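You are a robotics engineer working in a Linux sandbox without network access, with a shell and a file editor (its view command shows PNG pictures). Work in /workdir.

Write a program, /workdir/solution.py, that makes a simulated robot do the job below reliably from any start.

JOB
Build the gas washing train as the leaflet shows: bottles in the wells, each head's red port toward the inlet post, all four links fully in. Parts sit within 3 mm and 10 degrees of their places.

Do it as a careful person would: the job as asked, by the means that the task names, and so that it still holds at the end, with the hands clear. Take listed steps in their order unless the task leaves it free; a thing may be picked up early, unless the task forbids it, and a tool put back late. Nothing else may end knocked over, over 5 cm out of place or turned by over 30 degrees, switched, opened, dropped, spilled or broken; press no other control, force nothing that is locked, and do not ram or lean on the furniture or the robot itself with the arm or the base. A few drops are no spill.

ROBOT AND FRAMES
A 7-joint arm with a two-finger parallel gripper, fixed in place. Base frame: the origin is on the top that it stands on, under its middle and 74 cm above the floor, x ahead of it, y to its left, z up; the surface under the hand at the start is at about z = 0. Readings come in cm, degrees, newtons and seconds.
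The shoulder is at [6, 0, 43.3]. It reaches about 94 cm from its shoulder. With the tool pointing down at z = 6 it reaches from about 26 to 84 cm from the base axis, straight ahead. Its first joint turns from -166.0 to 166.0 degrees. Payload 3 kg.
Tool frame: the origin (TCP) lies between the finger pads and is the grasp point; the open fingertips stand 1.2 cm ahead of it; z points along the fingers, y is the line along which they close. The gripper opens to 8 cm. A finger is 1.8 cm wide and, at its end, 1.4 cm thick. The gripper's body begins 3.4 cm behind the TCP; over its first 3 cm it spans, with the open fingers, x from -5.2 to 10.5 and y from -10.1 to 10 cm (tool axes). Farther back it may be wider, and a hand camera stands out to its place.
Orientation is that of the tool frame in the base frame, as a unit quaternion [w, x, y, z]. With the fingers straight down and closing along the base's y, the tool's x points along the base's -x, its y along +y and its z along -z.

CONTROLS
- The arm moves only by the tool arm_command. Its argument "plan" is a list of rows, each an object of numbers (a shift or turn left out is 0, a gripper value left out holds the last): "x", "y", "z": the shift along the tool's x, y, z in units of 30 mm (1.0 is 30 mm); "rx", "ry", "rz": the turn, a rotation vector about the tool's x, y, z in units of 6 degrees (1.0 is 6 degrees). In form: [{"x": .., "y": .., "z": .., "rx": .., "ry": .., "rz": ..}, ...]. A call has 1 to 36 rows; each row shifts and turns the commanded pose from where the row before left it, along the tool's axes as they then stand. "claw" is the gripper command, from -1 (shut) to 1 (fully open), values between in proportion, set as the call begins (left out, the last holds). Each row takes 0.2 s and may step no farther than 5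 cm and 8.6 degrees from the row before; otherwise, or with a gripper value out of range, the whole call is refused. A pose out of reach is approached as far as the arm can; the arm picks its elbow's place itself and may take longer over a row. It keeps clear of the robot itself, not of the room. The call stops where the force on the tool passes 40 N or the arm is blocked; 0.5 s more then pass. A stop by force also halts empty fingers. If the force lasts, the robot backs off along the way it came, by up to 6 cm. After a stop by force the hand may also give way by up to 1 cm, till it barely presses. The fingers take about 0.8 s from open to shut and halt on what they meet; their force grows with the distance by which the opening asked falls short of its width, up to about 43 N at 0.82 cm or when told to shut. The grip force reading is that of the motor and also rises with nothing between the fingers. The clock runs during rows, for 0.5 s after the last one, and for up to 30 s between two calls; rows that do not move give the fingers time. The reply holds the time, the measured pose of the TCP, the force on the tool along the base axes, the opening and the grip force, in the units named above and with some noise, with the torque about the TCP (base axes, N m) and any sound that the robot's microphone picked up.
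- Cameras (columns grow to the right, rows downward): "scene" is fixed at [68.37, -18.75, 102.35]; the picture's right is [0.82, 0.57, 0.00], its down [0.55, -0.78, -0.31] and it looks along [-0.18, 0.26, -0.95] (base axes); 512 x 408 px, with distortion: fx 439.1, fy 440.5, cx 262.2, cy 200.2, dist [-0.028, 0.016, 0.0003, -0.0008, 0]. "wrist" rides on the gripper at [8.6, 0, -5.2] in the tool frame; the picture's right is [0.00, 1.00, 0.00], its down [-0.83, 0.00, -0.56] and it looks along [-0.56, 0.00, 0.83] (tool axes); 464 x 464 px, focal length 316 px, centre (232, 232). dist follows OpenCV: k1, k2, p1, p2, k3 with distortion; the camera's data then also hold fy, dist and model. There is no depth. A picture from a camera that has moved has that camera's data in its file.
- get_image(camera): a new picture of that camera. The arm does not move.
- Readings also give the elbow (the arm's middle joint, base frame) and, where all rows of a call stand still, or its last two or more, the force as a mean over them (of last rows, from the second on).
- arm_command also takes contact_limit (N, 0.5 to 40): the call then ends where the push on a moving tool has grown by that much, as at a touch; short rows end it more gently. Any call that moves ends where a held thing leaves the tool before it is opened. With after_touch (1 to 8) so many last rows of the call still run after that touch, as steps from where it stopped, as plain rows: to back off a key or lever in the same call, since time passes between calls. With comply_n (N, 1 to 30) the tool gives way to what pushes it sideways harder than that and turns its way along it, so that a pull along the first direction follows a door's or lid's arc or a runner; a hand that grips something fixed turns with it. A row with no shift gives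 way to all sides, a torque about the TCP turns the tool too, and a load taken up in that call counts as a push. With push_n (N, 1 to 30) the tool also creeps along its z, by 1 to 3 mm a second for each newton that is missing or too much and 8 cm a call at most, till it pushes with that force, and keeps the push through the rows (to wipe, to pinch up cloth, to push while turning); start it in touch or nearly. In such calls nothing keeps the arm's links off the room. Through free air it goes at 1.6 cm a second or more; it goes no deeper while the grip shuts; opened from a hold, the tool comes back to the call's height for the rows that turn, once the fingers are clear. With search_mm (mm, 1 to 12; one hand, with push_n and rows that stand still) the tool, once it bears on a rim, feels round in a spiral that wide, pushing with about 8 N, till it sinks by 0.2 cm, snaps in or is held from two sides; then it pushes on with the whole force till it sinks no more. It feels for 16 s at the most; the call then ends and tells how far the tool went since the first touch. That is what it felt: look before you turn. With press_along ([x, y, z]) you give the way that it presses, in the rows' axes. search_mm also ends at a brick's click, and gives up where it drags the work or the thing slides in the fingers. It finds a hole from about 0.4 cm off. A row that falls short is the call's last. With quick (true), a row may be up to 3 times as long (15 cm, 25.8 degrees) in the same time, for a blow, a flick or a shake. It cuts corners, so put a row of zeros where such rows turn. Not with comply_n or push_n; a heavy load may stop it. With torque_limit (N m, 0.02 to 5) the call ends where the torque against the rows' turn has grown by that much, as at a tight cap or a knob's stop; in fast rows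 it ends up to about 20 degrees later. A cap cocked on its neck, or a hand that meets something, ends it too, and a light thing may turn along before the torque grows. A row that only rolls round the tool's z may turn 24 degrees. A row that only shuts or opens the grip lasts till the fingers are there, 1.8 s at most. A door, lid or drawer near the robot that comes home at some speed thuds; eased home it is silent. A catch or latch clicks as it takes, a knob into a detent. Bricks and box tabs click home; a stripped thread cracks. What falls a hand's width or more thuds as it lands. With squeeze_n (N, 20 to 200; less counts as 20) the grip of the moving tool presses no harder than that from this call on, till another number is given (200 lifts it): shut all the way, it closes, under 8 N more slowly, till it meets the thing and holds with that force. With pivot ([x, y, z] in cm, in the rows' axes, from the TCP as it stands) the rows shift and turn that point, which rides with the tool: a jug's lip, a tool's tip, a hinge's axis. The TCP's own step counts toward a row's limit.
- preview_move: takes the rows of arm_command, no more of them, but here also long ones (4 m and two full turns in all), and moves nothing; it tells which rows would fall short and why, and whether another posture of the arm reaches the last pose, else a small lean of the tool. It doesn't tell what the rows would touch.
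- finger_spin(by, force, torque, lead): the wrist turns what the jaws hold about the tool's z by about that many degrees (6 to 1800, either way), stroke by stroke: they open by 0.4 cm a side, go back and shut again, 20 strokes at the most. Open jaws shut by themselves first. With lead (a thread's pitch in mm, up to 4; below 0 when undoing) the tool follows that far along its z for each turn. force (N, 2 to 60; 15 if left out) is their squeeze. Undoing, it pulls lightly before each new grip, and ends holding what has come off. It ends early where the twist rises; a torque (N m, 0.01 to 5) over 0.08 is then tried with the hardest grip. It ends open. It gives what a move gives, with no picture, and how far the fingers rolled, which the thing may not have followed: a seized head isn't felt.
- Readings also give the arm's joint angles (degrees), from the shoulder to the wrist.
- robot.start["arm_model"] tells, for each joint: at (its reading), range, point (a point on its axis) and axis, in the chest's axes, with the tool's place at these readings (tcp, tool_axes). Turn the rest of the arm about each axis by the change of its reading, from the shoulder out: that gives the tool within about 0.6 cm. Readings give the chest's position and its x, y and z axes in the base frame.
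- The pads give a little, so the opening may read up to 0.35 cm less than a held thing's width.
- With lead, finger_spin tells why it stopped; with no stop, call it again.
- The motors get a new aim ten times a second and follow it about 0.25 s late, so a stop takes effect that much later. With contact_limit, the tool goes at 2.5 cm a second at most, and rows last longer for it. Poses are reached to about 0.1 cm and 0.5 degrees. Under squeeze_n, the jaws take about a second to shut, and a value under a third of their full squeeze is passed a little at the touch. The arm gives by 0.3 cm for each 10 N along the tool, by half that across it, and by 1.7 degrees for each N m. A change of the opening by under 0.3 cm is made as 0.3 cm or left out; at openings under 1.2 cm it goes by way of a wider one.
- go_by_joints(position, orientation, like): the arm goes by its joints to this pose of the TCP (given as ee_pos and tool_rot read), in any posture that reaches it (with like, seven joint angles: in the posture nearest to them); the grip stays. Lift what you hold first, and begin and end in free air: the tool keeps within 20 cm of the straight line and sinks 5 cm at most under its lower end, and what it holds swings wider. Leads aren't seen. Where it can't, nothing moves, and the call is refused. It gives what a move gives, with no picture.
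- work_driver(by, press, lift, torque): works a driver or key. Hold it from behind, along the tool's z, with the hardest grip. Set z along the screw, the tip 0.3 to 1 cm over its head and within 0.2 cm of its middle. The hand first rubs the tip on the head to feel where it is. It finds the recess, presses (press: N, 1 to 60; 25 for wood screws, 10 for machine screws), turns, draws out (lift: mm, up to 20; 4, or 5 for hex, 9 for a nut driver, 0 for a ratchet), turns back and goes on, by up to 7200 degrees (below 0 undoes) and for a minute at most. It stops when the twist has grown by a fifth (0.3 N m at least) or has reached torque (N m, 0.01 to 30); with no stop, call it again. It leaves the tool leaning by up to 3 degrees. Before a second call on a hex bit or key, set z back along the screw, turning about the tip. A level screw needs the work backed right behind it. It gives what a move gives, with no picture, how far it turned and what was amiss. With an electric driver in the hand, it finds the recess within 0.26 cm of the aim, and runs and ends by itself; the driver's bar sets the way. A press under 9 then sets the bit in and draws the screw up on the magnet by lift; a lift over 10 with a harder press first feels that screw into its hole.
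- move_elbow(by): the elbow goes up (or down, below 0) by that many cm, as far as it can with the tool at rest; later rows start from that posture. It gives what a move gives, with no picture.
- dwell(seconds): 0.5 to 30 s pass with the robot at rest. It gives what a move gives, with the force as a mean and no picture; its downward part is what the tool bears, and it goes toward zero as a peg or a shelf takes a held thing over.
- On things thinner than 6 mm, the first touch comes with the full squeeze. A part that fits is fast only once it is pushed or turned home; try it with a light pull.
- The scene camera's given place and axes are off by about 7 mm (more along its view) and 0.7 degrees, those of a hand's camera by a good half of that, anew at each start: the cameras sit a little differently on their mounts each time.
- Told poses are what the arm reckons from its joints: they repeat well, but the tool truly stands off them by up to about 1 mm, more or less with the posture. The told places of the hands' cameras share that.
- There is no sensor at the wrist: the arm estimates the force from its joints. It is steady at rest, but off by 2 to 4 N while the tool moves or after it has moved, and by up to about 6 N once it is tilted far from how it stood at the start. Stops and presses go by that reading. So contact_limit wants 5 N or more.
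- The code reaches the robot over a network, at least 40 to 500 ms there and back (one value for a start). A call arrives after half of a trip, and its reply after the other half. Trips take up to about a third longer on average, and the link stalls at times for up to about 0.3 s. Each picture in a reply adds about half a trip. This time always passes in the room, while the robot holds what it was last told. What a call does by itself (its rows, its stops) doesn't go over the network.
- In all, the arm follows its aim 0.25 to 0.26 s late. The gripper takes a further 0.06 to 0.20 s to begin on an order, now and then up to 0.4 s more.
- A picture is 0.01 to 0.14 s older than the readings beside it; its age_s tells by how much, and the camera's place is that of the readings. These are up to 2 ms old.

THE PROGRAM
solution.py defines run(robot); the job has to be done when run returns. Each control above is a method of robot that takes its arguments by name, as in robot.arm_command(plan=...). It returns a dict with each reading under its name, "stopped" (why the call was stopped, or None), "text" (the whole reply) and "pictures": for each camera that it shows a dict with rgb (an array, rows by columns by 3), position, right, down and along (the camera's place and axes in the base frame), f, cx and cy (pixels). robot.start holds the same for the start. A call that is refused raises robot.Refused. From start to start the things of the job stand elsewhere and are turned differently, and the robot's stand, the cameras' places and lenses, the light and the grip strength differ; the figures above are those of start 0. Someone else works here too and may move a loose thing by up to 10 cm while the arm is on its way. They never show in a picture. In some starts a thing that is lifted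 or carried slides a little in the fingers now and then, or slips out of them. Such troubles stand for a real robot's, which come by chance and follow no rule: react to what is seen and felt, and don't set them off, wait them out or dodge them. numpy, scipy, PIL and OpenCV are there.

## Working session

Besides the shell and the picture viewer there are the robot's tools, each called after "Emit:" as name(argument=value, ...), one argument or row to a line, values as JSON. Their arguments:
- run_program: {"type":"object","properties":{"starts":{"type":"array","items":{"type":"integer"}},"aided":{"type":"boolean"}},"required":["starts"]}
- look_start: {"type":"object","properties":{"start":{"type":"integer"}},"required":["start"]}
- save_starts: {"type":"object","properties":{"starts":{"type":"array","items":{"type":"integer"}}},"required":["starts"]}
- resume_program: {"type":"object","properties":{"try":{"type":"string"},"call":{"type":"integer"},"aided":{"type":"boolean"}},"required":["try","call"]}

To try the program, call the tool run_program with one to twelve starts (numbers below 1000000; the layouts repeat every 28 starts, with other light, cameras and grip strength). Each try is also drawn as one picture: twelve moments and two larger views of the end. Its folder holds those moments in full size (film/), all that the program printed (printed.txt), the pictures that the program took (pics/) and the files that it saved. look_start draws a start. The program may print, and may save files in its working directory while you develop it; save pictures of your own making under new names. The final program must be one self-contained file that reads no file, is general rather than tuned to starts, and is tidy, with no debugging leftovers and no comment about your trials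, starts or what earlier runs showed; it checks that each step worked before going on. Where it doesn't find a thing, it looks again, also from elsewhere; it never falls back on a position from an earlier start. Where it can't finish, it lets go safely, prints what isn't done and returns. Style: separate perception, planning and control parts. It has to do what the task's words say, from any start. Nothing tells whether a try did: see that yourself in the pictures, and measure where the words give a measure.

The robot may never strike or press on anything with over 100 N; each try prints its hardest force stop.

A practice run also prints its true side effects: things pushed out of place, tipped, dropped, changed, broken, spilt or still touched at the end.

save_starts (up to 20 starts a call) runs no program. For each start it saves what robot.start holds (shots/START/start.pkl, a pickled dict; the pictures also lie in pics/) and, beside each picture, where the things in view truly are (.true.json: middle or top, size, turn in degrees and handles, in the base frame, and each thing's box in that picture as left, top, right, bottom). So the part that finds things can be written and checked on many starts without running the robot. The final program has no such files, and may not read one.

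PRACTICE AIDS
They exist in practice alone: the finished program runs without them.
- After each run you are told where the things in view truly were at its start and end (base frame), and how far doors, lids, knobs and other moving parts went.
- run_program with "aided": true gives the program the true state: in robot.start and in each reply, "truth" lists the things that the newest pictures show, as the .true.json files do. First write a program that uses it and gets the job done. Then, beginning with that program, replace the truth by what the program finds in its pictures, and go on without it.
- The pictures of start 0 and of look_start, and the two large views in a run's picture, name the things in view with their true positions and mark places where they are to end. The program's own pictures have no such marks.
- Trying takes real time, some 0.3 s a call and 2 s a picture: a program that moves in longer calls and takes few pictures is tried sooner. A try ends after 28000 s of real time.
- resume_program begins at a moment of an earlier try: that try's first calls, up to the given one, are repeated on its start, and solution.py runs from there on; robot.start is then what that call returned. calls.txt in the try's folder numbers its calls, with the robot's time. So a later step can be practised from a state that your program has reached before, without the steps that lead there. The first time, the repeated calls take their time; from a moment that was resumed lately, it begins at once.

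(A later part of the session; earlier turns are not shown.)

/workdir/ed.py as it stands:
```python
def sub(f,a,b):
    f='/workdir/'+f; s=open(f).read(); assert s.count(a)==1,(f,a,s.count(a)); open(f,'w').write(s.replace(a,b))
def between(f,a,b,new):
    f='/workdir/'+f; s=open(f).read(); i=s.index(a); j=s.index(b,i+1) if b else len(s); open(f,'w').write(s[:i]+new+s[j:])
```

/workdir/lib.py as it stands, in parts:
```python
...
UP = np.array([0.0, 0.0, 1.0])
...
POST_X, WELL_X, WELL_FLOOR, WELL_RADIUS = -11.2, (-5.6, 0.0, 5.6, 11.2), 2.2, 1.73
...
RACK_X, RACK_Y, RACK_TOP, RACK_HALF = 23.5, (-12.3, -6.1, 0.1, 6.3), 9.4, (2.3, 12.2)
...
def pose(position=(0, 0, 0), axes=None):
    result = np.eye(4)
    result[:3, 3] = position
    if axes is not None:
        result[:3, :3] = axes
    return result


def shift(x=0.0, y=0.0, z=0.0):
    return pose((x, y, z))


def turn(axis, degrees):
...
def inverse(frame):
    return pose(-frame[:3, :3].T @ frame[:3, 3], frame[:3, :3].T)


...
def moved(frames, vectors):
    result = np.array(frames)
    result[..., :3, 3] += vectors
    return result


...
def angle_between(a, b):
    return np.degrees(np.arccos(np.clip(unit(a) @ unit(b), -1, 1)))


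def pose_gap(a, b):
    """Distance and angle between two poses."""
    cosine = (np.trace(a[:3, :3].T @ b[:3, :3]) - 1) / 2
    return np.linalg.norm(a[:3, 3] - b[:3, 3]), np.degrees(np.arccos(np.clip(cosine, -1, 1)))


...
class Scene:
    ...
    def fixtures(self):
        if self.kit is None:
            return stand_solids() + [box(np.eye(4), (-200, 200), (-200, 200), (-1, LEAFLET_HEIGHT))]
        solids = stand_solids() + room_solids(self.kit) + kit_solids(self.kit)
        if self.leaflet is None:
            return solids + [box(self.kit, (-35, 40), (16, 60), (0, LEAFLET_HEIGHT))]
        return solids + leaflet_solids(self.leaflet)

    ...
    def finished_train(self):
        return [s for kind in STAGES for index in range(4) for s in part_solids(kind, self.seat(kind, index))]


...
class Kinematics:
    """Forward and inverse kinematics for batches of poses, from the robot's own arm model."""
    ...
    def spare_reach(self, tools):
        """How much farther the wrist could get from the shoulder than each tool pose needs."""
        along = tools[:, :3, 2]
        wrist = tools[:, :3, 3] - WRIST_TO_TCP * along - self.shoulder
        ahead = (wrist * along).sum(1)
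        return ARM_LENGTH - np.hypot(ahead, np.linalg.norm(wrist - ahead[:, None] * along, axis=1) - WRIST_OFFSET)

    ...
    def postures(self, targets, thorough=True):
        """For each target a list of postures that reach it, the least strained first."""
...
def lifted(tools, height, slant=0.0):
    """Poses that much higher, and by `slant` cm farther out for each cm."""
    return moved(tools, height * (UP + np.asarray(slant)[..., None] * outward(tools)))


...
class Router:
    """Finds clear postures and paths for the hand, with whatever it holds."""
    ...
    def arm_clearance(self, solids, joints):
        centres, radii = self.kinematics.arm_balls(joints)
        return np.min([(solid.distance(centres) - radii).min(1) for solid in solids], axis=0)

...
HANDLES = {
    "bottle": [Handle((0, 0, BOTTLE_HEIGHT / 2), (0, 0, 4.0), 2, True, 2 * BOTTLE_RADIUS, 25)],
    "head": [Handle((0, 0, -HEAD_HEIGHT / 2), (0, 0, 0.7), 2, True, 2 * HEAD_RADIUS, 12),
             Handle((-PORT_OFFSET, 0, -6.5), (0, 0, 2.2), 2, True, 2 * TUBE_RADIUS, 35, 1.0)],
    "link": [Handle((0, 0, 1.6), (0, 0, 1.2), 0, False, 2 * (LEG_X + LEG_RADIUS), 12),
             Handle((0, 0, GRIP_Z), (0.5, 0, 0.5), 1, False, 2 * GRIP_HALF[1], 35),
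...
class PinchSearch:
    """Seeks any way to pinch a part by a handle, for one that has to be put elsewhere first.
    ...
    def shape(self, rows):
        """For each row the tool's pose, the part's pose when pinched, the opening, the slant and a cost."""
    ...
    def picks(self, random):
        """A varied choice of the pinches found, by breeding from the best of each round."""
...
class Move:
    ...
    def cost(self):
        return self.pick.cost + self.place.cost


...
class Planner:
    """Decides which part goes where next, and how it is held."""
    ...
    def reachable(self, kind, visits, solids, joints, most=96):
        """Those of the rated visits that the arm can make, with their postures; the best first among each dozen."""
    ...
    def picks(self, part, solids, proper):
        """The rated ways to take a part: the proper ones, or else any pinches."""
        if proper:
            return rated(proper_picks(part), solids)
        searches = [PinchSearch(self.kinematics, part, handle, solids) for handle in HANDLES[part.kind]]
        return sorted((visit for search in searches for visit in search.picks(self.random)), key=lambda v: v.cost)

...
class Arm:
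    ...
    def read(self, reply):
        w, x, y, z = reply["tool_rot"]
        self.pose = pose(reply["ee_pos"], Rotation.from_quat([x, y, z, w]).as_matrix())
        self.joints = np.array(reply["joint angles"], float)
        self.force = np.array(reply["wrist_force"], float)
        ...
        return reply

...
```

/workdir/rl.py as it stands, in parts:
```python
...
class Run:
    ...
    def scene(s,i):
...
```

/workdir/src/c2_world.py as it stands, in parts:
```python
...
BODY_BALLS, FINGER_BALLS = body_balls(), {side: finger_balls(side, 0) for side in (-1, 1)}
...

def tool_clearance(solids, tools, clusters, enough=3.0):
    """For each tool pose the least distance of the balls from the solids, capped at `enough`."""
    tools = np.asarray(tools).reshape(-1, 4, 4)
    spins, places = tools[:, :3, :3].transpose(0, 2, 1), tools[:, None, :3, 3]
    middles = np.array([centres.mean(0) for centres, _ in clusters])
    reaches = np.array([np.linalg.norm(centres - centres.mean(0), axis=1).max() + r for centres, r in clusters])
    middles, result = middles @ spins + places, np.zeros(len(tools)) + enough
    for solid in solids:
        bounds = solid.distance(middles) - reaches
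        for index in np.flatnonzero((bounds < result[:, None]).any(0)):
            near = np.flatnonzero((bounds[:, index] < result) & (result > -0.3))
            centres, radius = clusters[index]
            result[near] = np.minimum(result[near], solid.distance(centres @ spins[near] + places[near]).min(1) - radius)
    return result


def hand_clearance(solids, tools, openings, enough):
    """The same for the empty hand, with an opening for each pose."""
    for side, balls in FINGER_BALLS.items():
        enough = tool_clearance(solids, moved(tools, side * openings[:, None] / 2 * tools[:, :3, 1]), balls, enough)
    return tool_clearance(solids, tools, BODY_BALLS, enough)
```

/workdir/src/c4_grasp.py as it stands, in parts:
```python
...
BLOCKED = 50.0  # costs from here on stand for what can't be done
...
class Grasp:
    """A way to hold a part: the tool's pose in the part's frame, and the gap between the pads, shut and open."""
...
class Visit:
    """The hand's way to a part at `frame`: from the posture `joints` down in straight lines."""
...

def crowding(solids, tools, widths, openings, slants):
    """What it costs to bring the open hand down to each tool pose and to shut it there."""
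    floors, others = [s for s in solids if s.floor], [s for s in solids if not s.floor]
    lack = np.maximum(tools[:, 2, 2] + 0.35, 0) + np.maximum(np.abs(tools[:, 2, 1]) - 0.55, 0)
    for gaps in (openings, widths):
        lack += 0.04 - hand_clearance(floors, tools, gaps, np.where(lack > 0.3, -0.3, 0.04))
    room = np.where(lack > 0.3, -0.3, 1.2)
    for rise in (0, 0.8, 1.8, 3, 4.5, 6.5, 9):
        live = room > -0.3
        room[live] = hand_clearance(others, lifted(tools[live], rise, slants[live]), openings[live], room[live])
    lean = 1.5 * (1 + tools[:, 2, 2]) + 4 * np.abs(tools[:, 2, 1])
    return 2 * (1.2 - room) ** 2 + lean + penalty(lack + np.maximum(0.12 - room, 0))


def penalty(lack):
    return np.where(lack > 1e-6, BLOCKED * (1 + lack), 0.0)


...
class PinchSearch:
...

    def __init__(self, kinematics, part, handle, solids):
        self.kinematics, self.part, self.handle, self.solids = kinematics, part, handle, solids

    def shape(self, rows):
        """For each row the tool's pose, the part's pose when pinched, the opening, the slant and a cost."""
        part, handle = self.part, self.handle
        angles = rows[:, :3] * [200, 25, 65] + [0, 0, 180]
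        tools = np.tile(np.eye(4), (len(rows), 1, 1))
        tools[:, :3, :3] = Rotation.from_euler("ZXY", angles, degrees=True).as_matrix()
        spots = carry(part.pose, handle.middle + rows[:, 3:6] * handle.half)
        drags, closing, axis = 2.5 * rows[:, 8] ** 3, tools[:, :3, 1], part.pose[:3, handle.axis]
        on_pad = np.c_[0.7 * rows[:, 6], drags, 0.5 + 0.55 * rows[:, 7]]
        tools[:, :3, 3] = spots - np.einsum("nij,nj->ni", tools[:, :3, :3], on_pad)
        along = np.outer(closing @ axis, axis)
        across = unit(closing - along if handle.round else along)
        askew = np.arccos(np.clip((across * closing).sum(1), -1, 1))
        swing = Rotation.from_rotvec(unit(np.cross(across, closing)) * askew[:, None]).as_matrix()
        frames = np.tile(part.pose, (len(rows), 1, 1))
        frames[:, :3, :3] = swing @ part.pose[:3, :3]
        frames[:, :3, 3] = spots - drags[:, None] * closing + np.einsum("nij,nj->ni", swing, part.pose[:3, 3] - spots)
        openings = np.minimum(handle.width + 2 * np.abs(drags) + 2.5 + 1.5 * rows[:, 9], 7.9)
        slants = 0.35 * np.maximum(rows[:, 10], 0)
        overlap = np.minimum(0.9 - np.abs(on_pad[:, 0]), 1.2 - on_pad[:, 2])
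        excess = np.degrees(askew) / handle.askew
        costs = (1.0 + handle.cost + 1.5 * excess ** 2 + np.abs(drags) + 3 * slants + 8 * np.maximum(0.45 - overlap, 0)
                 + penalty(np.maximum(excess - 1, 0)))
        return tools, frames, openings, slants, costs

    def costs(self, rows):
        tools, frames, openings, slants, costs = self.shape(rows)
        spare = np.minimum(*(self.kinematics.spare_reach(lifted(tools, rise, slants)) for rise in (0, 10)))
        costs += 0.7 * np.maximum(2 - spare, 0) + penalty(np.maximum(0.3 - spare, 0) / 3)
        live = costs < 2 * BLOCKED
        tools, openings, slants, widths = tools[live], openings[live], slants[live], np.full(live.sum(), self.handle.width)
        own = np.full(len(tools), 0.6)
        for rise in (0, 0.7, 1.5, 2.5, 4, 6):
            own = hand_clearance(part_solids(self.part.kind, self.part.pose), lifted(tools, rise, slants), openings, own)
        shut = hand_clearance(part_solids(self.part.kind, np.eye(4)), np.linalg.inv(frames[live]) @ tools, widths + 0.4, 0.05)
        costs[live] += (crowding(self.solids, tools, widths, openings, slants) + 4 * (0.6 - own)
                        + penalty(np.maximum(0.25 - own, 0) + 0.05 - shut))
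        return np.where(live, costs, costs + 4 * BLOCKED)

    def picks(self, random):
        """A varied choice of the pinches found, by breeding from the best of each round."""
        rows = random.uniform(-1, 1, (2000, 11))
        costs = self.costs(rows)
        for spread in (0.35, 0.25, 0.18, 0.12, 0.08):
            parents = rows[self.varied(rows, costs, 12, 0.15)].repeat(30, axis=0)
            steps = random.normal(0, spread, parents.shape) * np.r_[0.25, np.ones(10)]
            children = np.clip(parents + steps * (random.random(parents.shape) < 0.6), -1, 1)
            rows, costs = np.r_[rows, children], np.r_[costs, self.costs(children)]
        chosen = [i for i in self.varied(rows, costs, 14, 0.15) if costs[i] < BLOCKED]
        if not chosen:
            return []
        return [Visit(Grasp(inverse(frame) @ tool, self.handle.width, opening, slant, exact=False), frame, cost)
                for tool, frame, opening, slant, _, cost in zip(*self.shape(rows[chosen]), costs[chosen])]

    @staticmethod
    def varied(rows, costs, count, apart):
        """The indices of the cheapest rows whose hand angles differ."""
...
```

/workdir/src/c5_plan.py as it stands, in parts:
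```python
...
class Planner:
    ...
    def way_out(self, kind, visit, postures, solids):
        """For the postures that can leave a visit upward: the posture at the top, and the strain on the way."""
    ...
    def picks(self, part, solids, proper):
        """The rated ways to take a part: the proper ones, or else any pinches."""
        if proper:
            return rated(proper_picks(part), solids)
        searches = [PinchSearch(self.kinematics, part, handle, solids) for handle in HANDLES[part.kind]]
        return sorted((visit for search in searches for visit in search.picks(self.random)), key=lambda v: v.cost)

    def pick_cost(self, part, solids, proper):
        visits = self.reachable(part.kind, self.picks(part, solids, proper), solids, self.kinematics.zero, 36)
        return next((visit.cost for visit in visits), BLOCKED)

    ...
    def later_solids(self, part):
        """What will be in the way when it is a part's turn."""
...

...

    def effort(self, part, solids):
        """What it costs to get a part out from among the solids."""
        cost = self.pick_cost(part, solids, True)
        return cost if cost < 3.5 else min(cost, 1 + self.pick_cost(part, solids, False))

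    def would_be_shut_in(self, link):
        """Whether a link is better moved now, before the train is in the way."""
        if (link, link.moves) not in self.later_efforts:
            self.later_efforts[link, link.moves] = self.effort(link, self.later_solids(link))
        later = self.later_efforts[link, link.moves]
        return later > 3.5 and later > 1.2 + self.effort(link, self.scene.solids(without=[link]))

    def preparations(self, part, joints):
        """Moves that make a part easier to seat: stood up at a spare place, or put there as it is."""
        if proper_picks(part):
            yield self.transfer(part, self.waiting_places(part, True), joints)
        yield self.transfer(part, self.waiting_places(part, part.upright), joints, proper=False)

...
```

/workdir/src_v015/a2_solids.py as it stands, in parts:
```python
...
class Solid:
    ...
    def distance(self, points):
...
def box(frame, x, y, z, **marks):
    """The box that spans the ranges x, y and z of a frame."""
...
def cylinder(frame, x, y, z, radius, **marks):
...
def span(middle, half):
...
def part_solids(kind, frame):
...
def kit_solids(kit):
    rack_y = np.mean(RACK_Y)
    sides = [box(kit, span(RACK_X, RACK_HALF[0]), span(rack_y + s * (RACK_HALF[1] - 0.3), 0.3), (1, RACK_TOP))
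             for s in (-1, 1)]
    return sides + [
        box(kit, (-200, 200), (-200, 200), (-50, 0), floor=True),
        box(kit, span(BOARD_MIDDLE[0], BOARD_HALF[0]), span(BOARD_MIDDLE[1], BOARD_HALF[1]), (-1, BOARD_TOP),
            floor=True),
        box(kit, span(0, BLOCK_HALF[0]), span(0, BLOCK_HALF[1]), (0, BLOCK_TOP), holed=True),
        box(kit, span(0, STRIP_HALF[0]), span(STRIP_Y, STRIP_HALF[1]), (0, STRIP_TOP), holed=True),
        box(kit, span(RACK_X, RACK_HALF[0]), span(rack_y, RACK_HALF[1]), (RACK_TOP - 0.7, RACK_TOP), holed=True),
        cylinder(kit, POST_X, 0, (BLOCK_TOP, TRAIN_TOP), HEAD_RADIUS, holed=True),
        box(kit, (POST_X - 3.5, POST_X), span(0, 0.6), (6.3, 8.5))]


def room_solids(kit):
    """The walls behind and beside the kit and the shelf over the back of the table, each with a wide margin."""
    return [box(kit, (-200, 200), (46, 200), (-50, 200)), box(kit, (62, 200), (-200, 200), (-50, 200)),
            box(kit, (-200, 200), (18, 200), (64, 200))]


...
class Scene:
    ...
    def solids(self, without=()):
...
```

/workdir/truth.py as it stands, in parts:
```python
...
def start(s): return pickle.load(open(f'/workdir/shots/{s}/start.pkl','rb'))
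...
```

```bash
cd /workdir; cat > t16.py <<'E'
from truth import *
import sys,time
def flat(c,yaw,side): return pose(c)@turn('z',yaw)@turn('x',90*side)@shift(z=-2.25)
for s in map(int,sys.argv[1:]):
    sc=pickle.load(open(f'scenes/{s}.pkl','rb'))
    L=max((p for p in sc.parts if p.kind=='link' and not p.upright),key=lambda p:np.linalg.norm(p.mark))
    if s==13:
        L.pose=max((flat([84.4,14.6,1.64],-45,k) for k in (1,-1)),key=lambda P:P[:3,2]@L.pose[:3,2]); L.level=True; pickle.dump(sc,open('scenes/13.pkl','wb'))
    K=Kinematics(start(s)); P=Planner(Router(K),sc); sol=sc.fixtures()+sc.finished_train()
    for rep in range(2):
      for h in HANDLES['link']:
        S=PinchSearch(K,L,h,sol); t=time.time(); log=[]; c0=S.costs
        S.costs=lambda r:(log.append((r,c0(r))),log[-1][1])[1]
        V=S.picks(P.random); R=np.concatenate([a for a,_ in log]); C=np.concatenate([b for _,b in log]); i=C.argmin()
        T,F,o,sl,c=[x[0] for x in S.shape(R[i:i+1])]
        ok=list(P.reachable('link',V,sol,K.zero)) if V else []
        print(s,'w%.1f'%h.width,np.round([b.min() for _,b in log],1),'lean %.0f spare %.1f o%.1f sl%.2f mis %.0f'%(angle_between(T[:3,2],-UP),K.spare_reach(T[None])[0],o,sl,pose_gap(F,L.pose)[1]),len(V),len(ok),'%.1fs'%(time.time()-t))
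E
python3 t16.py 1 13 2 17
```

```text
1 w4.4 [226.1 206.4 206.1 198.5 196.2 193.6] lean 42 spare 0.3 o7.9 sl0.00 mis 17 0 0 0.2s
1 w1.3 [220.8 210.3 206.1 207.6 206.1 205.4] lean 20 spare 0.4 o5.0 sl0.00 mis 58 0 0 0.3s
1 w1.8 [119.2  98.4  87.1  73.8  71.4  64.6] lean 25 spare 0.4 o7.9 sl0.24 mis 20 0 0 0.5s
1 w0.6 [126.9 116.5 115.3 115.8 115.3 115.4] lean 23 spare 1.1 o7.5 sl0.00 mis 21 0 0 0.4s
1 w0.6 [97.2 95.9 90.7 88.2 84.5 82.8] lean 30 spare 1.9 o3.2 sl0.00 mis 23 0 0 0.4s
1 w4.4 [218.1 219.8 203.7 199.9 197.1 194.3] lean 41 spare -1.3 o7.9 sl0.00 mis 11 0 0 0.2s
1 w1.3 [232.8 232.9 220.5 211.5 209.5 207.5] lean 27 spare 0.7 o5.3 sl0.00 mis 60 0 0 0.3s
1 w1.8 [116.5  82.3  83.2  83.4  74.9  70.8] lean 27 spare 0.9 o4.0 sl0.28 mis 13 0 0 0.5s
1 w0.6 [194.9 126.6 118.7 116.2 115.  114.8] lean 35 spare 0.7 o7.4 sl0.01 mis 30 0 0 0.4s
1 w0.6 [114.4  98.9  88.   81.2  81.4  80.9] lean 24 spare 2.0 o5.3 sl0.00 mis 22 0 0 0.4s
13 w4.4 [78.8 78.9 79.3 79.4 78.3 78.4] lean 35 spare 2.6 o6.4 sl0.08 mis 6 0 0 0.4s
13 w1.3 [300.1 237.6 220.3 213.6 213.2 212.2] lean 26 spare 3.4 o3.2 sl0.03 mis 65 0 0 0.2s
13 w1.8 [104.3  83.3  82.6  81.7  80.7  79.7] lean 36 spare 3.7 o4.1 sl0.00 mis 9 0 0 0.4s
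13 w0.6 [83.2 84.2 81.6 81.  80.3 79.1] lean 33 spare 3.6 o2.8 sl0.00 mis 6 0 0 0.4s
13 w0.6 [84.7 82.9 76.4 72.8 71.3 71.1] lean 23 spare 0.8 o4.5 sl0.03 mis 50 0 0 0.5s
13 w4.4 [85.  80.3 80.3 79.2 78.3 78.1] lean 28 spare 2.5 o7.9 sl0.00 mis 6 0 0 0.4s
13 w1.3 [298.7 281.1 213.5 211.5 212.3 211.5] lean 25 spare 5.7 o4.6 sl0.00 mis 65 0 0 0.2s
13 w1.8 [86.8 84.9 81.6 78.7 78.  78. ] lean 30 spare 3.1 o4.8 sl0.00 mis 5 0 0 0.4s
13 w0.6 [87.9 82.5 83.  81.  81.1 80.1] lean 36 spare 3.9 o2.2 sl0.21 mis 8 0 0 0.5s
13 w0.6 [81.4 79.9 79.4 75.9 72.2 70. ] lean 20 spare 0.3 o3.0 sl0.10 mis 34 0 0 0.6s
2 w4.4 [114.   95.  100.   98.3  83.   83.6] lean 11 spare 0.6 o6.5 sl0.25 mis 11 0 0 0.3s
2 w1.3 [300.1 239.3 228.4 220.6 217.8 216.6] lean 30 spare 2.6 o3.9 sl0.11 mis 65 0 0 0.2s
2 w1.8 [90.  82.3 65.7 63.6  8.2  7.4] lean 10 spare 1.2 o7.9 sl0.00 mis 9 1 1 0.5s
2 w0.6 [113.5  88.8  83.8  82.8  82.8  82. ] lean 24 spare 2.4 o3.6 sl0.00 mis 52 0 0 0.5s
2 w0.6 [85.8 82.7 80.7 81.2 80.7 80.9] lean 10 spare 2.9 o2.0 sl0.06 mis 11 0 0 0.5s
2 w4.4 [120.1  97.3  97.   96.5  82.   83. ] lean 27 spare 0.6 o6.4 sl0.15 mis 11 0 0 0.3s
2 w1.3 [243.9 226.7 220.  218.6 214.7 211.9] lean 31 spare 2.8 o3.5 sl0.00 mis 65 0 0 0.3s
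2 w1.8 [88.  65.9 69.6 62.9 60.1 58.5] lean 10 spare 0.4 o7.9 sl0.05 mis 11 0 0 0.5s
2 w0.6 [95.8 86.9 81.8 80.7 81.1 80.3] lean 32 spare 2.2 o4.6 sl0.00 mis 45 0 0 0.5s
2 w0.6 [83.7 82.8 81.2 80.5 80.2 79.5] lean 11 spare 1.9 o2.6 sl0.00 mis 17 0 0 0.5s
17 w4.4 [113.9 102.8  98.5  95.   94.2  94.5] lean 25 spare 0.5 o7.9 sl0.00 mis 1 0 0 0.3s
17 w1.3 [300.1 264.8 261.3 256.7 259.2 255.1] lean 25 spare 2.0 o3.7 sl0.00 mis 65 0 0 0.2s
17 w1.8 [128.8  83.4   8.8   9.3   8.6   7.4] lean 20 spare 0.7 o7.9 sl0.30 mis 13 1 1 0.5s
17 w0.6 [160.5  74.6  61.    7.    7.    6.9] lean 29 spare 0.3 o3.5 sl0.02 mis 32 3 3 0.6s
17 w0.6 [126.  110.   90.4  88.4  84.6  83.7] lean 46 spare 0.6 o2.7 sl0.11 mis 15 0 0 0.4s
17 w4.4 [112.8  99.4  98.1  94.7  93.   94.2] lean 25 spare 0.7 o6.4 sl0.00 mis 11 0 0 0.3s
17 w1.3 [300.1 300.  286.7 278.4 265.5 262.8] lean 25 spare 1.1 o4.5 sl0.00 mis 65 0 0 0.2s
17 w1.8 [132.5  98.5 101.2  86.3  79.8  73.3] lean 21 spare -0.6 o3.4 sl0.00 mis 13 0 0 0.4s
17 w0.6 [118.2  74.3   9.1   8.7   7.8   7.9] lean 41 spare 0.4 o4.2 sl0.00 mis 1 5 4 0.7s
17 w0.6 [146.3 101.1  99.9  99.   97.3  97.4] lean 37 spare 0.8 o3.1 sl0.23 mis 12 0 0 0.4s
```

```bash
cd /workdir; python3 - <<'E'
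from ed import *
sub('src/c2_world.py','clusters, enough=3.0):\n    """For each tool pose the least distance of the balls from the solids, capped at `enough`."""','clusters, enough=3.0, hopeless=-0.3):\n    """For each tool pose the least distance of the balls from the solids, exact between `hopeless` and `enough`."""')
sub('src/c2_world.py','(result > -0.3)','(result > hopeless)')
between('src/c2_world.py','def hand_clearance',None,'''def hand_clearance(solids, tools, openings, enough, hopeless):
    """The same for the empty hand, with an opening for each pose."""
    for side, balls in FINGER_BALLS.items():
        slid = moved(tools, side * openings[:, None] / 2 * tools[:, :3, 1])
        enough = tool_clearance(solids, slid, balls, enough, hopeless)
    return tool_clearance(solids, tools, BODY_BALLS, enough, hopeless)
''')
between('src/c4_grasp.py','def crowding(','def penalty','''def crowding(solids, tools, widths, openings, slants, hopeless=-0.01):
    """What it costs to bring the open hand down to each tool pose and to shut it there."""
    floors, others = [s for s in solids if s.floor], [s for s in solids if not s.floor]
    lack = np.maximum(tools[:, 2, 2] + 0.35, 0) + np.maximum(np.abs(tools[:, 2, 1]) - 0.55, 0)
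    for gaps in (openings, widths):
        lack += 0.04 - hand_clearance(floors, tools, gaps, np.where(lack > -hopeless, hopeless, 0.04), hopeless)
    room = np.where(lack > -hopeless, hopeless, 1.2)
    for rise in (0, 0.8, 1.8, 3, 4.5, 6.5, 9):
        live = room > hopeless
        room[live] = hand_clearance(others, lifted(tools[live], rise, slants[live]), openings[live], room[live], hopeless)
    lean = 1.5 * (1 + tools[:, 2, 2]) + 4 * np.abs(tools[:, 2, 1])
    return 2 * (1.2 - np.maximum(room, 0)) ** 2 + lean + penalty(lack + np.maximum(0.12 - room, 0))


''')
between('src/c4_grasp.py','    def costs(self, rows)','        if not chosen','''    def costs(self, rows):
        tools, frames, openings, slants, costs, lack = self.shape(rows)
        spare = np.minimum(*(self.kinematics.spare_reach(lifted(tools, rise, slants)) for rise in (0, 10)))
        lack += np.maximum(0.3 - spare, 0)
        live = lack < 2
        tools, openings, slants, widths = tools[live], openings[live], slants[live], np.full(live.sum(), self.handle.width)
        own, body = np.full(len(tools), 0.6), part_solids(self.part.kind, self.part.pose)
        for rise in (0, 0.7, 1.5, 2.5, 4, 6):
            own = hand_clearance(body, lifted(tools, rise, slants), openings, own, -1)
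        holds = np.linalg.inv(frames[live]) @ tools
        shut = hand_clearance(part_solids(self.part.kind, np.eye(4)), holds, widths + 0.4, 0.05, -1)
        lack[live] += np.maximum(0.25 - own, 0) + 0.05 - shut
        tight = np.full(len(rows), 10 * BLOCKED)
        tight[live] = crowding(self.solids, tools, widths, openings, slants, -3) + 4 * (0.6 - own)
        lack += np.maximum(tight / BLOCKED - 1, 0)
        return costs + 0.7 * np.clip(2 - spare, 0, 2) + np.minimum(tight, 5) + penalty(lack)

    def picks(self, random, rounds):
        """A varied choice of the pinches found, by breeding from the best of each round."""
        rows = random.uniform(-1, 1, (2000, 11))
        costs = self.costs(rows)
        for spread in np.geomspace(0.4, 0.06, rounds):
            kin = self.varied(rows, costs, 12, 0.15)
            parents = rows[kin + kin[:4] + kin[:2]].repeat(20, axis=0)
            steps = random.normal(0, spread, parents.shape) * np.r_[0.2, 1, 0.5, np.ones(8)]
            children = np.clip(parents + steps * (random.random(parents.shape) < 0.6), -1, 1)
            rows, costs = np.r_[rows, children], np.r_[costs, self.costs(children)]
        chosen = [i for i in self.varied(rows, costs, 14, 0.1) if costs[i] < BLOCKED]
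''')
sub('src/c4_grasp.py','''        costs = (1.0 + handle.cost + 1.5 * excess ** 2 + np.abs(drags) + 3 * slants + 8 * np.maximum(0.45 - overlap, 0)
                 + penalty(np.maximum(excess - 1, 0)))
        return tools, frames, openings, slants, costs
''','''        costs = 1.0 + handle.cost + 1.5 * excess ** 2 + np.abs(drags) + 3 * slants + 8 * np.maximum(0.45 - overlap, 0)
        return tools, frames, openings, slants, costs, 2 * np.maximum(excess - 1, 0)
''')
sub('src/c4_grasp.py','the slant and a cost."""','the slant, a cost and a lack."""')
sub('src/c4_grasp.py','slant, _, cost in','slant, _, _, cost in')
sub('src/a2_solids.py','''        cylinder(kit, POST_X''','''        box(kit, span(RACK_X, RACK_HALF[0] - 0.9), span(rack_y, RACK_HALF[1]), (0, RACK_TOP), holed=True),
        cylinder(kit, POST_X''')
s=open('t16.py').read()
s=s.replace('S.picks(P.random)','S.picks(P.random,30)').replace('T,F,o,sl,c=','T,F,o,sl,c,_=').replace('np.round([b.min() for _,b in log],1)','np.round([b.min() for _,b in log][::6],1)').replace("for h in HANDLES['link']","for h in HANDLES['link'][2:]")
open('t16.py','w').write(s)
E
python3 build.py;export OMP_NUM_THREADS=1 OPENBLAS_NUM_THREADS=1; (python3 t16.py 1 2 > o1.txt 2>&1 & python3 t16.py 13 17 > o2.txt 2>&1; wait); cat o1.txt o2.txt
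```

```text
1 w1.8 [119.   75.8  11.7  10.3  11.6  10.1] lean 26 spare 0.3 o7.6 sl0.30 mis 15 1 0 7.1s
1 w0.6 [216.5 100.5  92.7  91.7  92.2  90.5] lean 27 spare 0.3 o6.2 sl0.25 mis 69 0 0 6.3s
1 w0.6 [183.3 107.9 104.   99.5  99.4  98.8] lean 21 spare 0.3 o4.6 sl0.00 mis 55 0 0 6.9s
1 w1.8 [98.5 76.1 74.5 74.2 73.1 70.8] lean 27 spare 0.7 o7.8 sl0.09 mis 16 0 0 6.6s
1 w0.6 [231.9 114.  102.5  92.6  92.6  91.3] lean 27 spare 0.2 o7.4 sl0.30 mis 68 0 0 6.2s
1 w0.6 [165.1 108.1 102.7 100.1  99.6  99.4] lean 20 spare 0.3 o3.9 sl0.00 mis 55 0 0 6.8s
2 w1.8 [102.3   6.8   6.1   5.6   5.8   5.6] lean 8 spare 0.3 o7.2 sl0.00 mis 13 9 9 7.2s
2 w0.6 [120.2  79.4  68.8  68.4  67.7  67.2] lean 24 spare 0.3 o7.9 sl0.09 mis 58 0 0 6.9s
2 w0.6 [164.5 125.5 125.4 120.4 120.1 117.7] lean 3 spare 0.4 o7.6 sl0.00 mis 55 0 0 7.6s
2 w1.8 [118.5   7.1   6.5   6.1   5.9   5.5] lean 10 spare 1.5 o7.9 sl0.00 mis 9 12 12 7.0s
2 w0.6 [107.5  61.7  61.8  61.4  60.6  10.3] lean 35 spare 0.3 o4.1 sl0.00 mis 55 1 1 5.3s
2 w0.6 [170.5 132.4 127.6 127.4 118.7 116.9] lean 5 spare 0.3 o6.7 sl0.00 mis 55 0 0 5.7s
13 w1.8 [184.1 142.7 131.4 128.9 129.9 128.8] lean 12 spare 0.4 o7.6 sl0.00 mis 24 0 0 7.4s
13 w0.6 [176.4 101.3  93.1  93.3  92.2  92.1] lean 14 spare 0.3 o7.6 sl0.00 mis 19 0 0 7.2s
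13 w0.6 [99.  77.4 73.7 72.7 72.7 72.6] lean 21 spare 0.3 o3.9 sl0.00 mis 26 0 0 7.0s
13 w1.8 [186.9 136.9 135.7 135.3 135.3 135.3] lean 14 spare 0.3 o7.9 sl0.00 mis 25 0 0 6.9s
13 w0.6 [171.5 111.6  99.7  93.6  92.9  92.3] lean 13 spare 0.3 o7.1 sl0.01 mis 17 0 0 7.0s
13 w0.6 [96.  77.3 73.5 73.5 72.9 72.6] lean 20 spare 0.3 o4.8 sl0.01 mis 33 0 0 6.8s
17 w1.8 [90.1  7.4  5.9  5.2  4.9  4.8] lean 26 spare 0.6 o7.8 sl0.00 mis 17 8 8 6.4s
17 w0.6 [95.4  8.   7.3  6.5  6.2  6.1] lean 46 spare 0.7 o7.1 sl0.00 mis 30 10 7 6.5s
17 w0.6 [155.   65.1  66.1  10.3   9.4   9.1] lean 21 spare 0.3 o7.0 sl0.00 mis 39 2 2 6.8s
17 w1.8 [156.4   6.8   6.5   6.    6.    5.8] lean 22 spare 0.3 o7.4 sl0.00 mis 16 7 7 6.3s
17 w0.6 [119.9   7.5   7.2   6.4   6.3   6. ] lean 30 spare 0.4 o4.0 sl0.00 mis 40 13 6 5.2s
17 w0.6 [157.6  67.5  10.8  10.2   9.4   8.7] lean 25 spare 0.3 o7.9 sl0.00 mis 44 3 3 5.3s
```

```bash
cd /workdir; python3 - <<'E'
from ed import *
sub('src/a2_solids.py','''        box(kit, span(RACK_X, RACK_HALF[0] - 0.9), span(rack_y, RACK_HALF[1]), (0, RACK_TOP), holed=True),
''','')
sub('src/a2_solids.py','''def room_solids''','''def under_rack(kit):
    """The room under the rack, which the hand can't get to from above."""
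    return box(kit, span(RACK_X, RACK_HALF[0] - 0.9), span(np.mean(RACK_Y), RACK_HALF[1]), (0, RACK_TOP))


def room_solids''')
between('src/c4_grasp.py','    def picks(self, random, rounds)',None,'''    def breed(self, random):
        """Improves on the pinches found so far, by varying the best ones less and less."""
        for spread in (None, 0.4, 0.28, 0.2, 0.14, 0.1, 0.06):
            if spread is None:
                rows = random.uniform(-1, 1, (1500, 11))
            else:
                kin = self.varied(12, 0.15)
                rows = self.rows[kin + kin[:4] + kin[:2]].repeat(16, axis=0)
                steps = random.normal(0, spread, rows.shape) * np.r_[0.2, 1, 0.5, np.ones(8)]
                rows = np.clip(rows + steps * (random.random(rows.shape) < 0.6), -1, 1)
            self.rows, self.costs = np.r_[self.rows, rows], np.r_[self.costs, self.rate(rows)]

    def varied(self, count, apart):
        """The indices of the cheapest rows whose hand angles differ."""
        chosen, angles, costs = [], self.rows[:, :3] * [2, 0.25, 0.65], self.costs.copy()
        for _ in range(count):
            chosen.append(costs.argmin())
            costs[np.linalg.norm(angles - angles[chosen[-1]], axis=1) < apart] = np.inf
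        return chosen

    def picks(self):
        chosen = self.varied(16, 0.08)
        return [Visit(Grasp(inverse(frame) @ tool, self.handle.width, opening, slant, exact=False), frame, cost)
                for tool, frame, opening, slant, _, _, cost in zip(*self.shape(self.rows[chosen]), self.costs[chosen])
                if cost < BLOCKED]


def pinches(kinematics, part, solids, random):
    """Rated pinches for a part. The search goes on for longer where it is tight."""
    searches, best = [PinchSearch(kinematics, part, handle, solids) for handle in HANDLES[part.kind]], np.inf
    for _ in range(6):
        for search in searches:
            if search.costs.min(initial=np.inf) <= best + (BLOCKED if best > BLOCKED else 20 + BLOCKED):
                search.breed(random)
        best = min(search.costs.min() for search in searches)
        if not 4.5 < best < 3 * BLOCKED:
            break
    return sorted((visit for search in searches for visit in search.picks()), key=lambda visit: visit.cost)
''')
sub('src/c4_grasp.py','(BLOCKED if best > BLOCKED else 20 + BLOCKED)','1.3 * BLOCKED')
sub('src/c4_grasp.py','def costs(self, rows)','def rate(self, rows)')
sub('src/c4_grasp.py','''part, handle, solids

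''','''part, handle, solids
        self.rows, self.costs = np.empty((0, 11)), np.empty(0)

''')
between('src/c5_plan.py','        searches = [PinchSearch','    def pick_cost','''        return pinches(self.kinematics, part, solids + [under_rack(self.scene.kit)], self.random)

''')
between('src/c5_plan.py','    def effort(','    def preparations','''    def effort(self, part, solids):
        """What it costs to get a part out from among the solids."""
        cost = self.pick_cost(part, solids, True)
        return cost if cost < 3.5 else min(cost, 2.5 + self.pick_cost(part, solids, False))

    def would_be_shut_in(self, link):
        """Whether a link is better moved now, before the train is in the way."""
        if min(solid.distance(link.mark) for solid in self.scene.finished_train()) > 13:
            return False
        if (link, link.moves) not in self.later_efforts:
            self.later_efforts[link, link.moves] = self.effort(link, self.later_solids(link))
        later = self.later_efforts[link, link.moves]
        return later > 3.5 and later > 1.0 + self.effort(link, self.scene.solids(without=[link]))

''')
E
cat > t16.py <<'E'
from truth import *
import sys,time
for s in map(int,sys.argv[1:]):
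    sc=pickle.load(open(f'scenes/{s}.pkl','rb'))
    L=max((p for p in sc.parts if p.kind=='link' and not p.upright),key=lambda p:np.linalg.norm(p.mark))
    K=Kinematics(start(s)); P=Planner(Router(K),sc); sol=sc.fixtures()+sc.finished_train()
    for rep in range(3):
        t=time.time(); V=P.picks(L,sol,False); ok=list(P.reachable('link',V,sol,K.zero))
        print(s,len(V),len(ok),'%.0fs'%(time.time()-t))
        for v in V[:2]:
            q=K.postures([v.tool])[0]
            print('  c%.1f w%.1f o%.1f sl%.2f lean %.0f spare %.2f mis %.0f'%(v.cost,v.grasp.width,v.grasp.opening,v.grasp.slant,angle_between(v.tool[:3,2],-UP),K.spare_reach(v.tool[None])[0],pose_gap(v.frame,L.pose)[1]),[x.round() for x in q],q and P.router.arm_clearance(sol,np.array(q)),q and len(P.way_out('link',v,q,sol)))
E
python3 build.py;export OMP_NUM_THREADS=1 OPENBLAS_NUM_THREADS=1; (python3 t16.py 1 > o1.txt 2>&1 & python3 t16.py 2 17 > o2.txt 2>&1; wait); cat o1.txt o2.txt
```

```text
1 1 0 11s
  c8.6 w1.8 o7.2 sl0.31 lean 26 spare 0.30 mis 17 [array([  11.,   94.,   -3.,   33.,   -3.,   28., -172.])] [-1.89] 0
1 0 0 20s
1 2 0 13s
  c9.1 w1.8 o7.0 sl0.28 lean 25 spare 0.33 mis 12 [array([  11.,   93.,   -2.,   34.,   -2.,   28., -166.])] [-1.39] 0
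  c9.9 w1.8 o7.4 sl0.28 lean 26 spare 0.32 mis 20 [array([   9.,   93.,    2.,   34.,    1.,   27., -179.])] [-1.15] 0
2 6 6 12s
  c5.9 w1.8 o7.9 sl0.00 lean 11 spare 1.54 mis 9 [array([ -11.,   81.,    8.,   50.,   -5.,   39., -186.])] [5.41] 1
  c6.4 w1.8 o4.9 sl0.00 lean 17 spare 0.97 mis 20 [array([-10.,  84.,   6.,  45.,  11.,  42., -24.])] [5.81] 1
2 5 5 18s
  c6.3 w1.8 o7.9 sl0.00 lean 11 spare 0.88 mis 11 [array([ -13.,   84.,   12.,   44.,   -5.,   45., -188.])] [5.85] 1
  c6.3 w1.8 o4.5 sl0.00 lean 16 spare 0.69 mis 22 [array([ -9.,  85.,   7.,  42.,  10.,  45., -25.])] [5.95] 1
2 6 6 11s
  c5.6 w1.8 o7.9 sl0.00 lean 7 spare 0.32 mis 12 [array([ -7.,  88.,   1.,  36.,   1.,  49., -10.])] [5.74] 1
  c6.3 w1.8 o4.1 sl0.00 lean 19 spare 0.92 mis 23 [array([-11.,  84.,   8.,  44.,  13.,  43., -27.])] [5.8] 1
17 21 14 14s
  c4.9 w1.8 o3.9 sl0.00 lean 23 spare 0.32 mis 22 [array([  -2.,   91.,  -10.,   35.,  -11.,   38., -109.])] [4.35] 1
  c5.7 w1.8 o3.5 sl0.00 lean 23 spare 0.45 mis 16 [array([  -2.,   90.,   -9.,   37.,  -12.,   37., -101.])] [4.55] 1
17 28 23 24s
  c4.9 w1.8 o6.2 sl0.00 lean 24 spare 0.39 mis 18 [array([  -0.,   90.,  -11.,   37.,  -15.,   42., -104.])] [4.55] 1
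  c5.8 w0.6 o7.4 sl0.00 lean 47 spare 0.50 mis 29 [array([-19.,  95.,  25.,  35.,  33.,  30.,  91.])] [5.91] 1
17 25 21 30s
  c4.9 w1.8 o4.3 sl0.00 lean 26 spare 0.53 mis 23 [array([  -0.,   90.,  -11.,   38.,  -14.,   36., -107.])] [4.32] 1
  c5.9 w0.6 o6.9 sl0.00 lean 46 spare 0.84 mis 28 [array([-20.,  93.,  25.,  40.,  35.,  27.,  89.])] [6.15] 1
```

```bash
cd /workdir; grep -B2 -E "something unknown|no longer" runs/015*/dev.txt | grep -E "TROUBLE|held|confirm" | cut -c9-140
```

```text
_start0/dev.txt- 426.0 #268   confirm v72 link [0.79 0.69] d [-0.05 -0.01  0.  ] (12.00 9.42 1.00 t0.0 y30.7) ERR[-0.05 -0.07 -0.01]
_start0/dev.txt- 435.3 #275   held v73 [0.53 0.78] d [-0.   -0.03 -0.05] rot [-0.  0. -0.] ERR[-0.12 -0.1   0.07] tt0 w 1.24
_start0/dev.txt: 435.3 #275 TROUBLE something unknown is in the way
_start14/dev.txt- 148.4 #92   held v28 [0.62 0.56] d [-0.01 -0.03 -0.02] rot [ 0. -0. -0.] ERR[-0.02  0.03  0.04] tt0 w 3.1
_start14/dev.txt: 148.4 #92 TROUBLE a link is no longer where it was
_start14/dev.txt- 339.1 #206   held v61 [0.67 0.64] d [-0.02  0.03 -0.05] rot [-0.  0.  0.] ERR[-0.01  0.01  0.02] tt0 w 3.07
_start14/dev.txt: 339.1 #206 TROUBLE a link is no longer where it was
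_start14/dev.txt- 340.7 #208   held v62 [0.62 0.64] d [-0.02  0.01  0.01] rot [0. 0. 0.] ERR[0.   0.02 0.03] tt0 w 3.07
_start14/dev.txt: 340.7 #208 TROUBLE something unknown is in the way
_start16/dev.txt- 212.8 #121   held v35 [0.83 0.5 ] d [-0.01 -0.01 -0.04] rot [0. 0. 0.] ERR[0.03 0.03 0.21] tt0 w 3.17
_start16/dev.txt: 212.8 #121 TROUBLE a link is no longer where it was
_start16/dev.txt- 216.7 #124   held v36 [0.83 0.5 ] d [-0.   -0.01  0.01] rot [ 0.  0. -0.] ERR[0.05 0.01 0.11] tt0 w 3.17
_start16/dev.txt: 216.7 #124 TROUBLE something unknown is in the way
_start18/dev.txt- 211.2 #129   held v41 [0.64 0.45] d [-0.02  0.01 -0.02] rot [-0.  0. -0.] ERR[-0.04  0.09  0.03] tt0 w 3.14
_start18/dev.txt: 211.2 #129 TROUBLE a link is no longer where it was
_start19/dev.txt- 175.5 #111   confirm v34 bottle [0.93 0.73] d [-0.01  0.04  0.  ] (-17.67 -16.88 1.00 t0.0 y-66.5) ERR[-0.05 -0.03
_start19/dev.txt- 186.1 #118   held v35 [0.89 0.52] d [-0.02 -0.01 -0.06] rot [0. 0. 0.] ERR[0.03 0.02 0.07] tt0 w 3.12
_start19/dev.txt: 186.1 #118 TROUBLE something unknown is in the way
_start2/dev.txt- 440.5 #284   confirm v77 link [0.79 0.56] d [ 0.04 -0.03  0.  ] (11.96 9.48 1.00 t0.0 y-149.0) ERR[ 0.02  0.03 -0.0
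_start2/dev.txt- 449.3 #291   held v78 [0.56 0.68] d [-0.    0.01 -0.  ] rot [ 0. -0.  0.] ERR[ 0.02  0.13 -0.  ] tt0 w 1.26
_start2/dev.txt: 449.3 #291 TROUBLE something unknown is in the way
```

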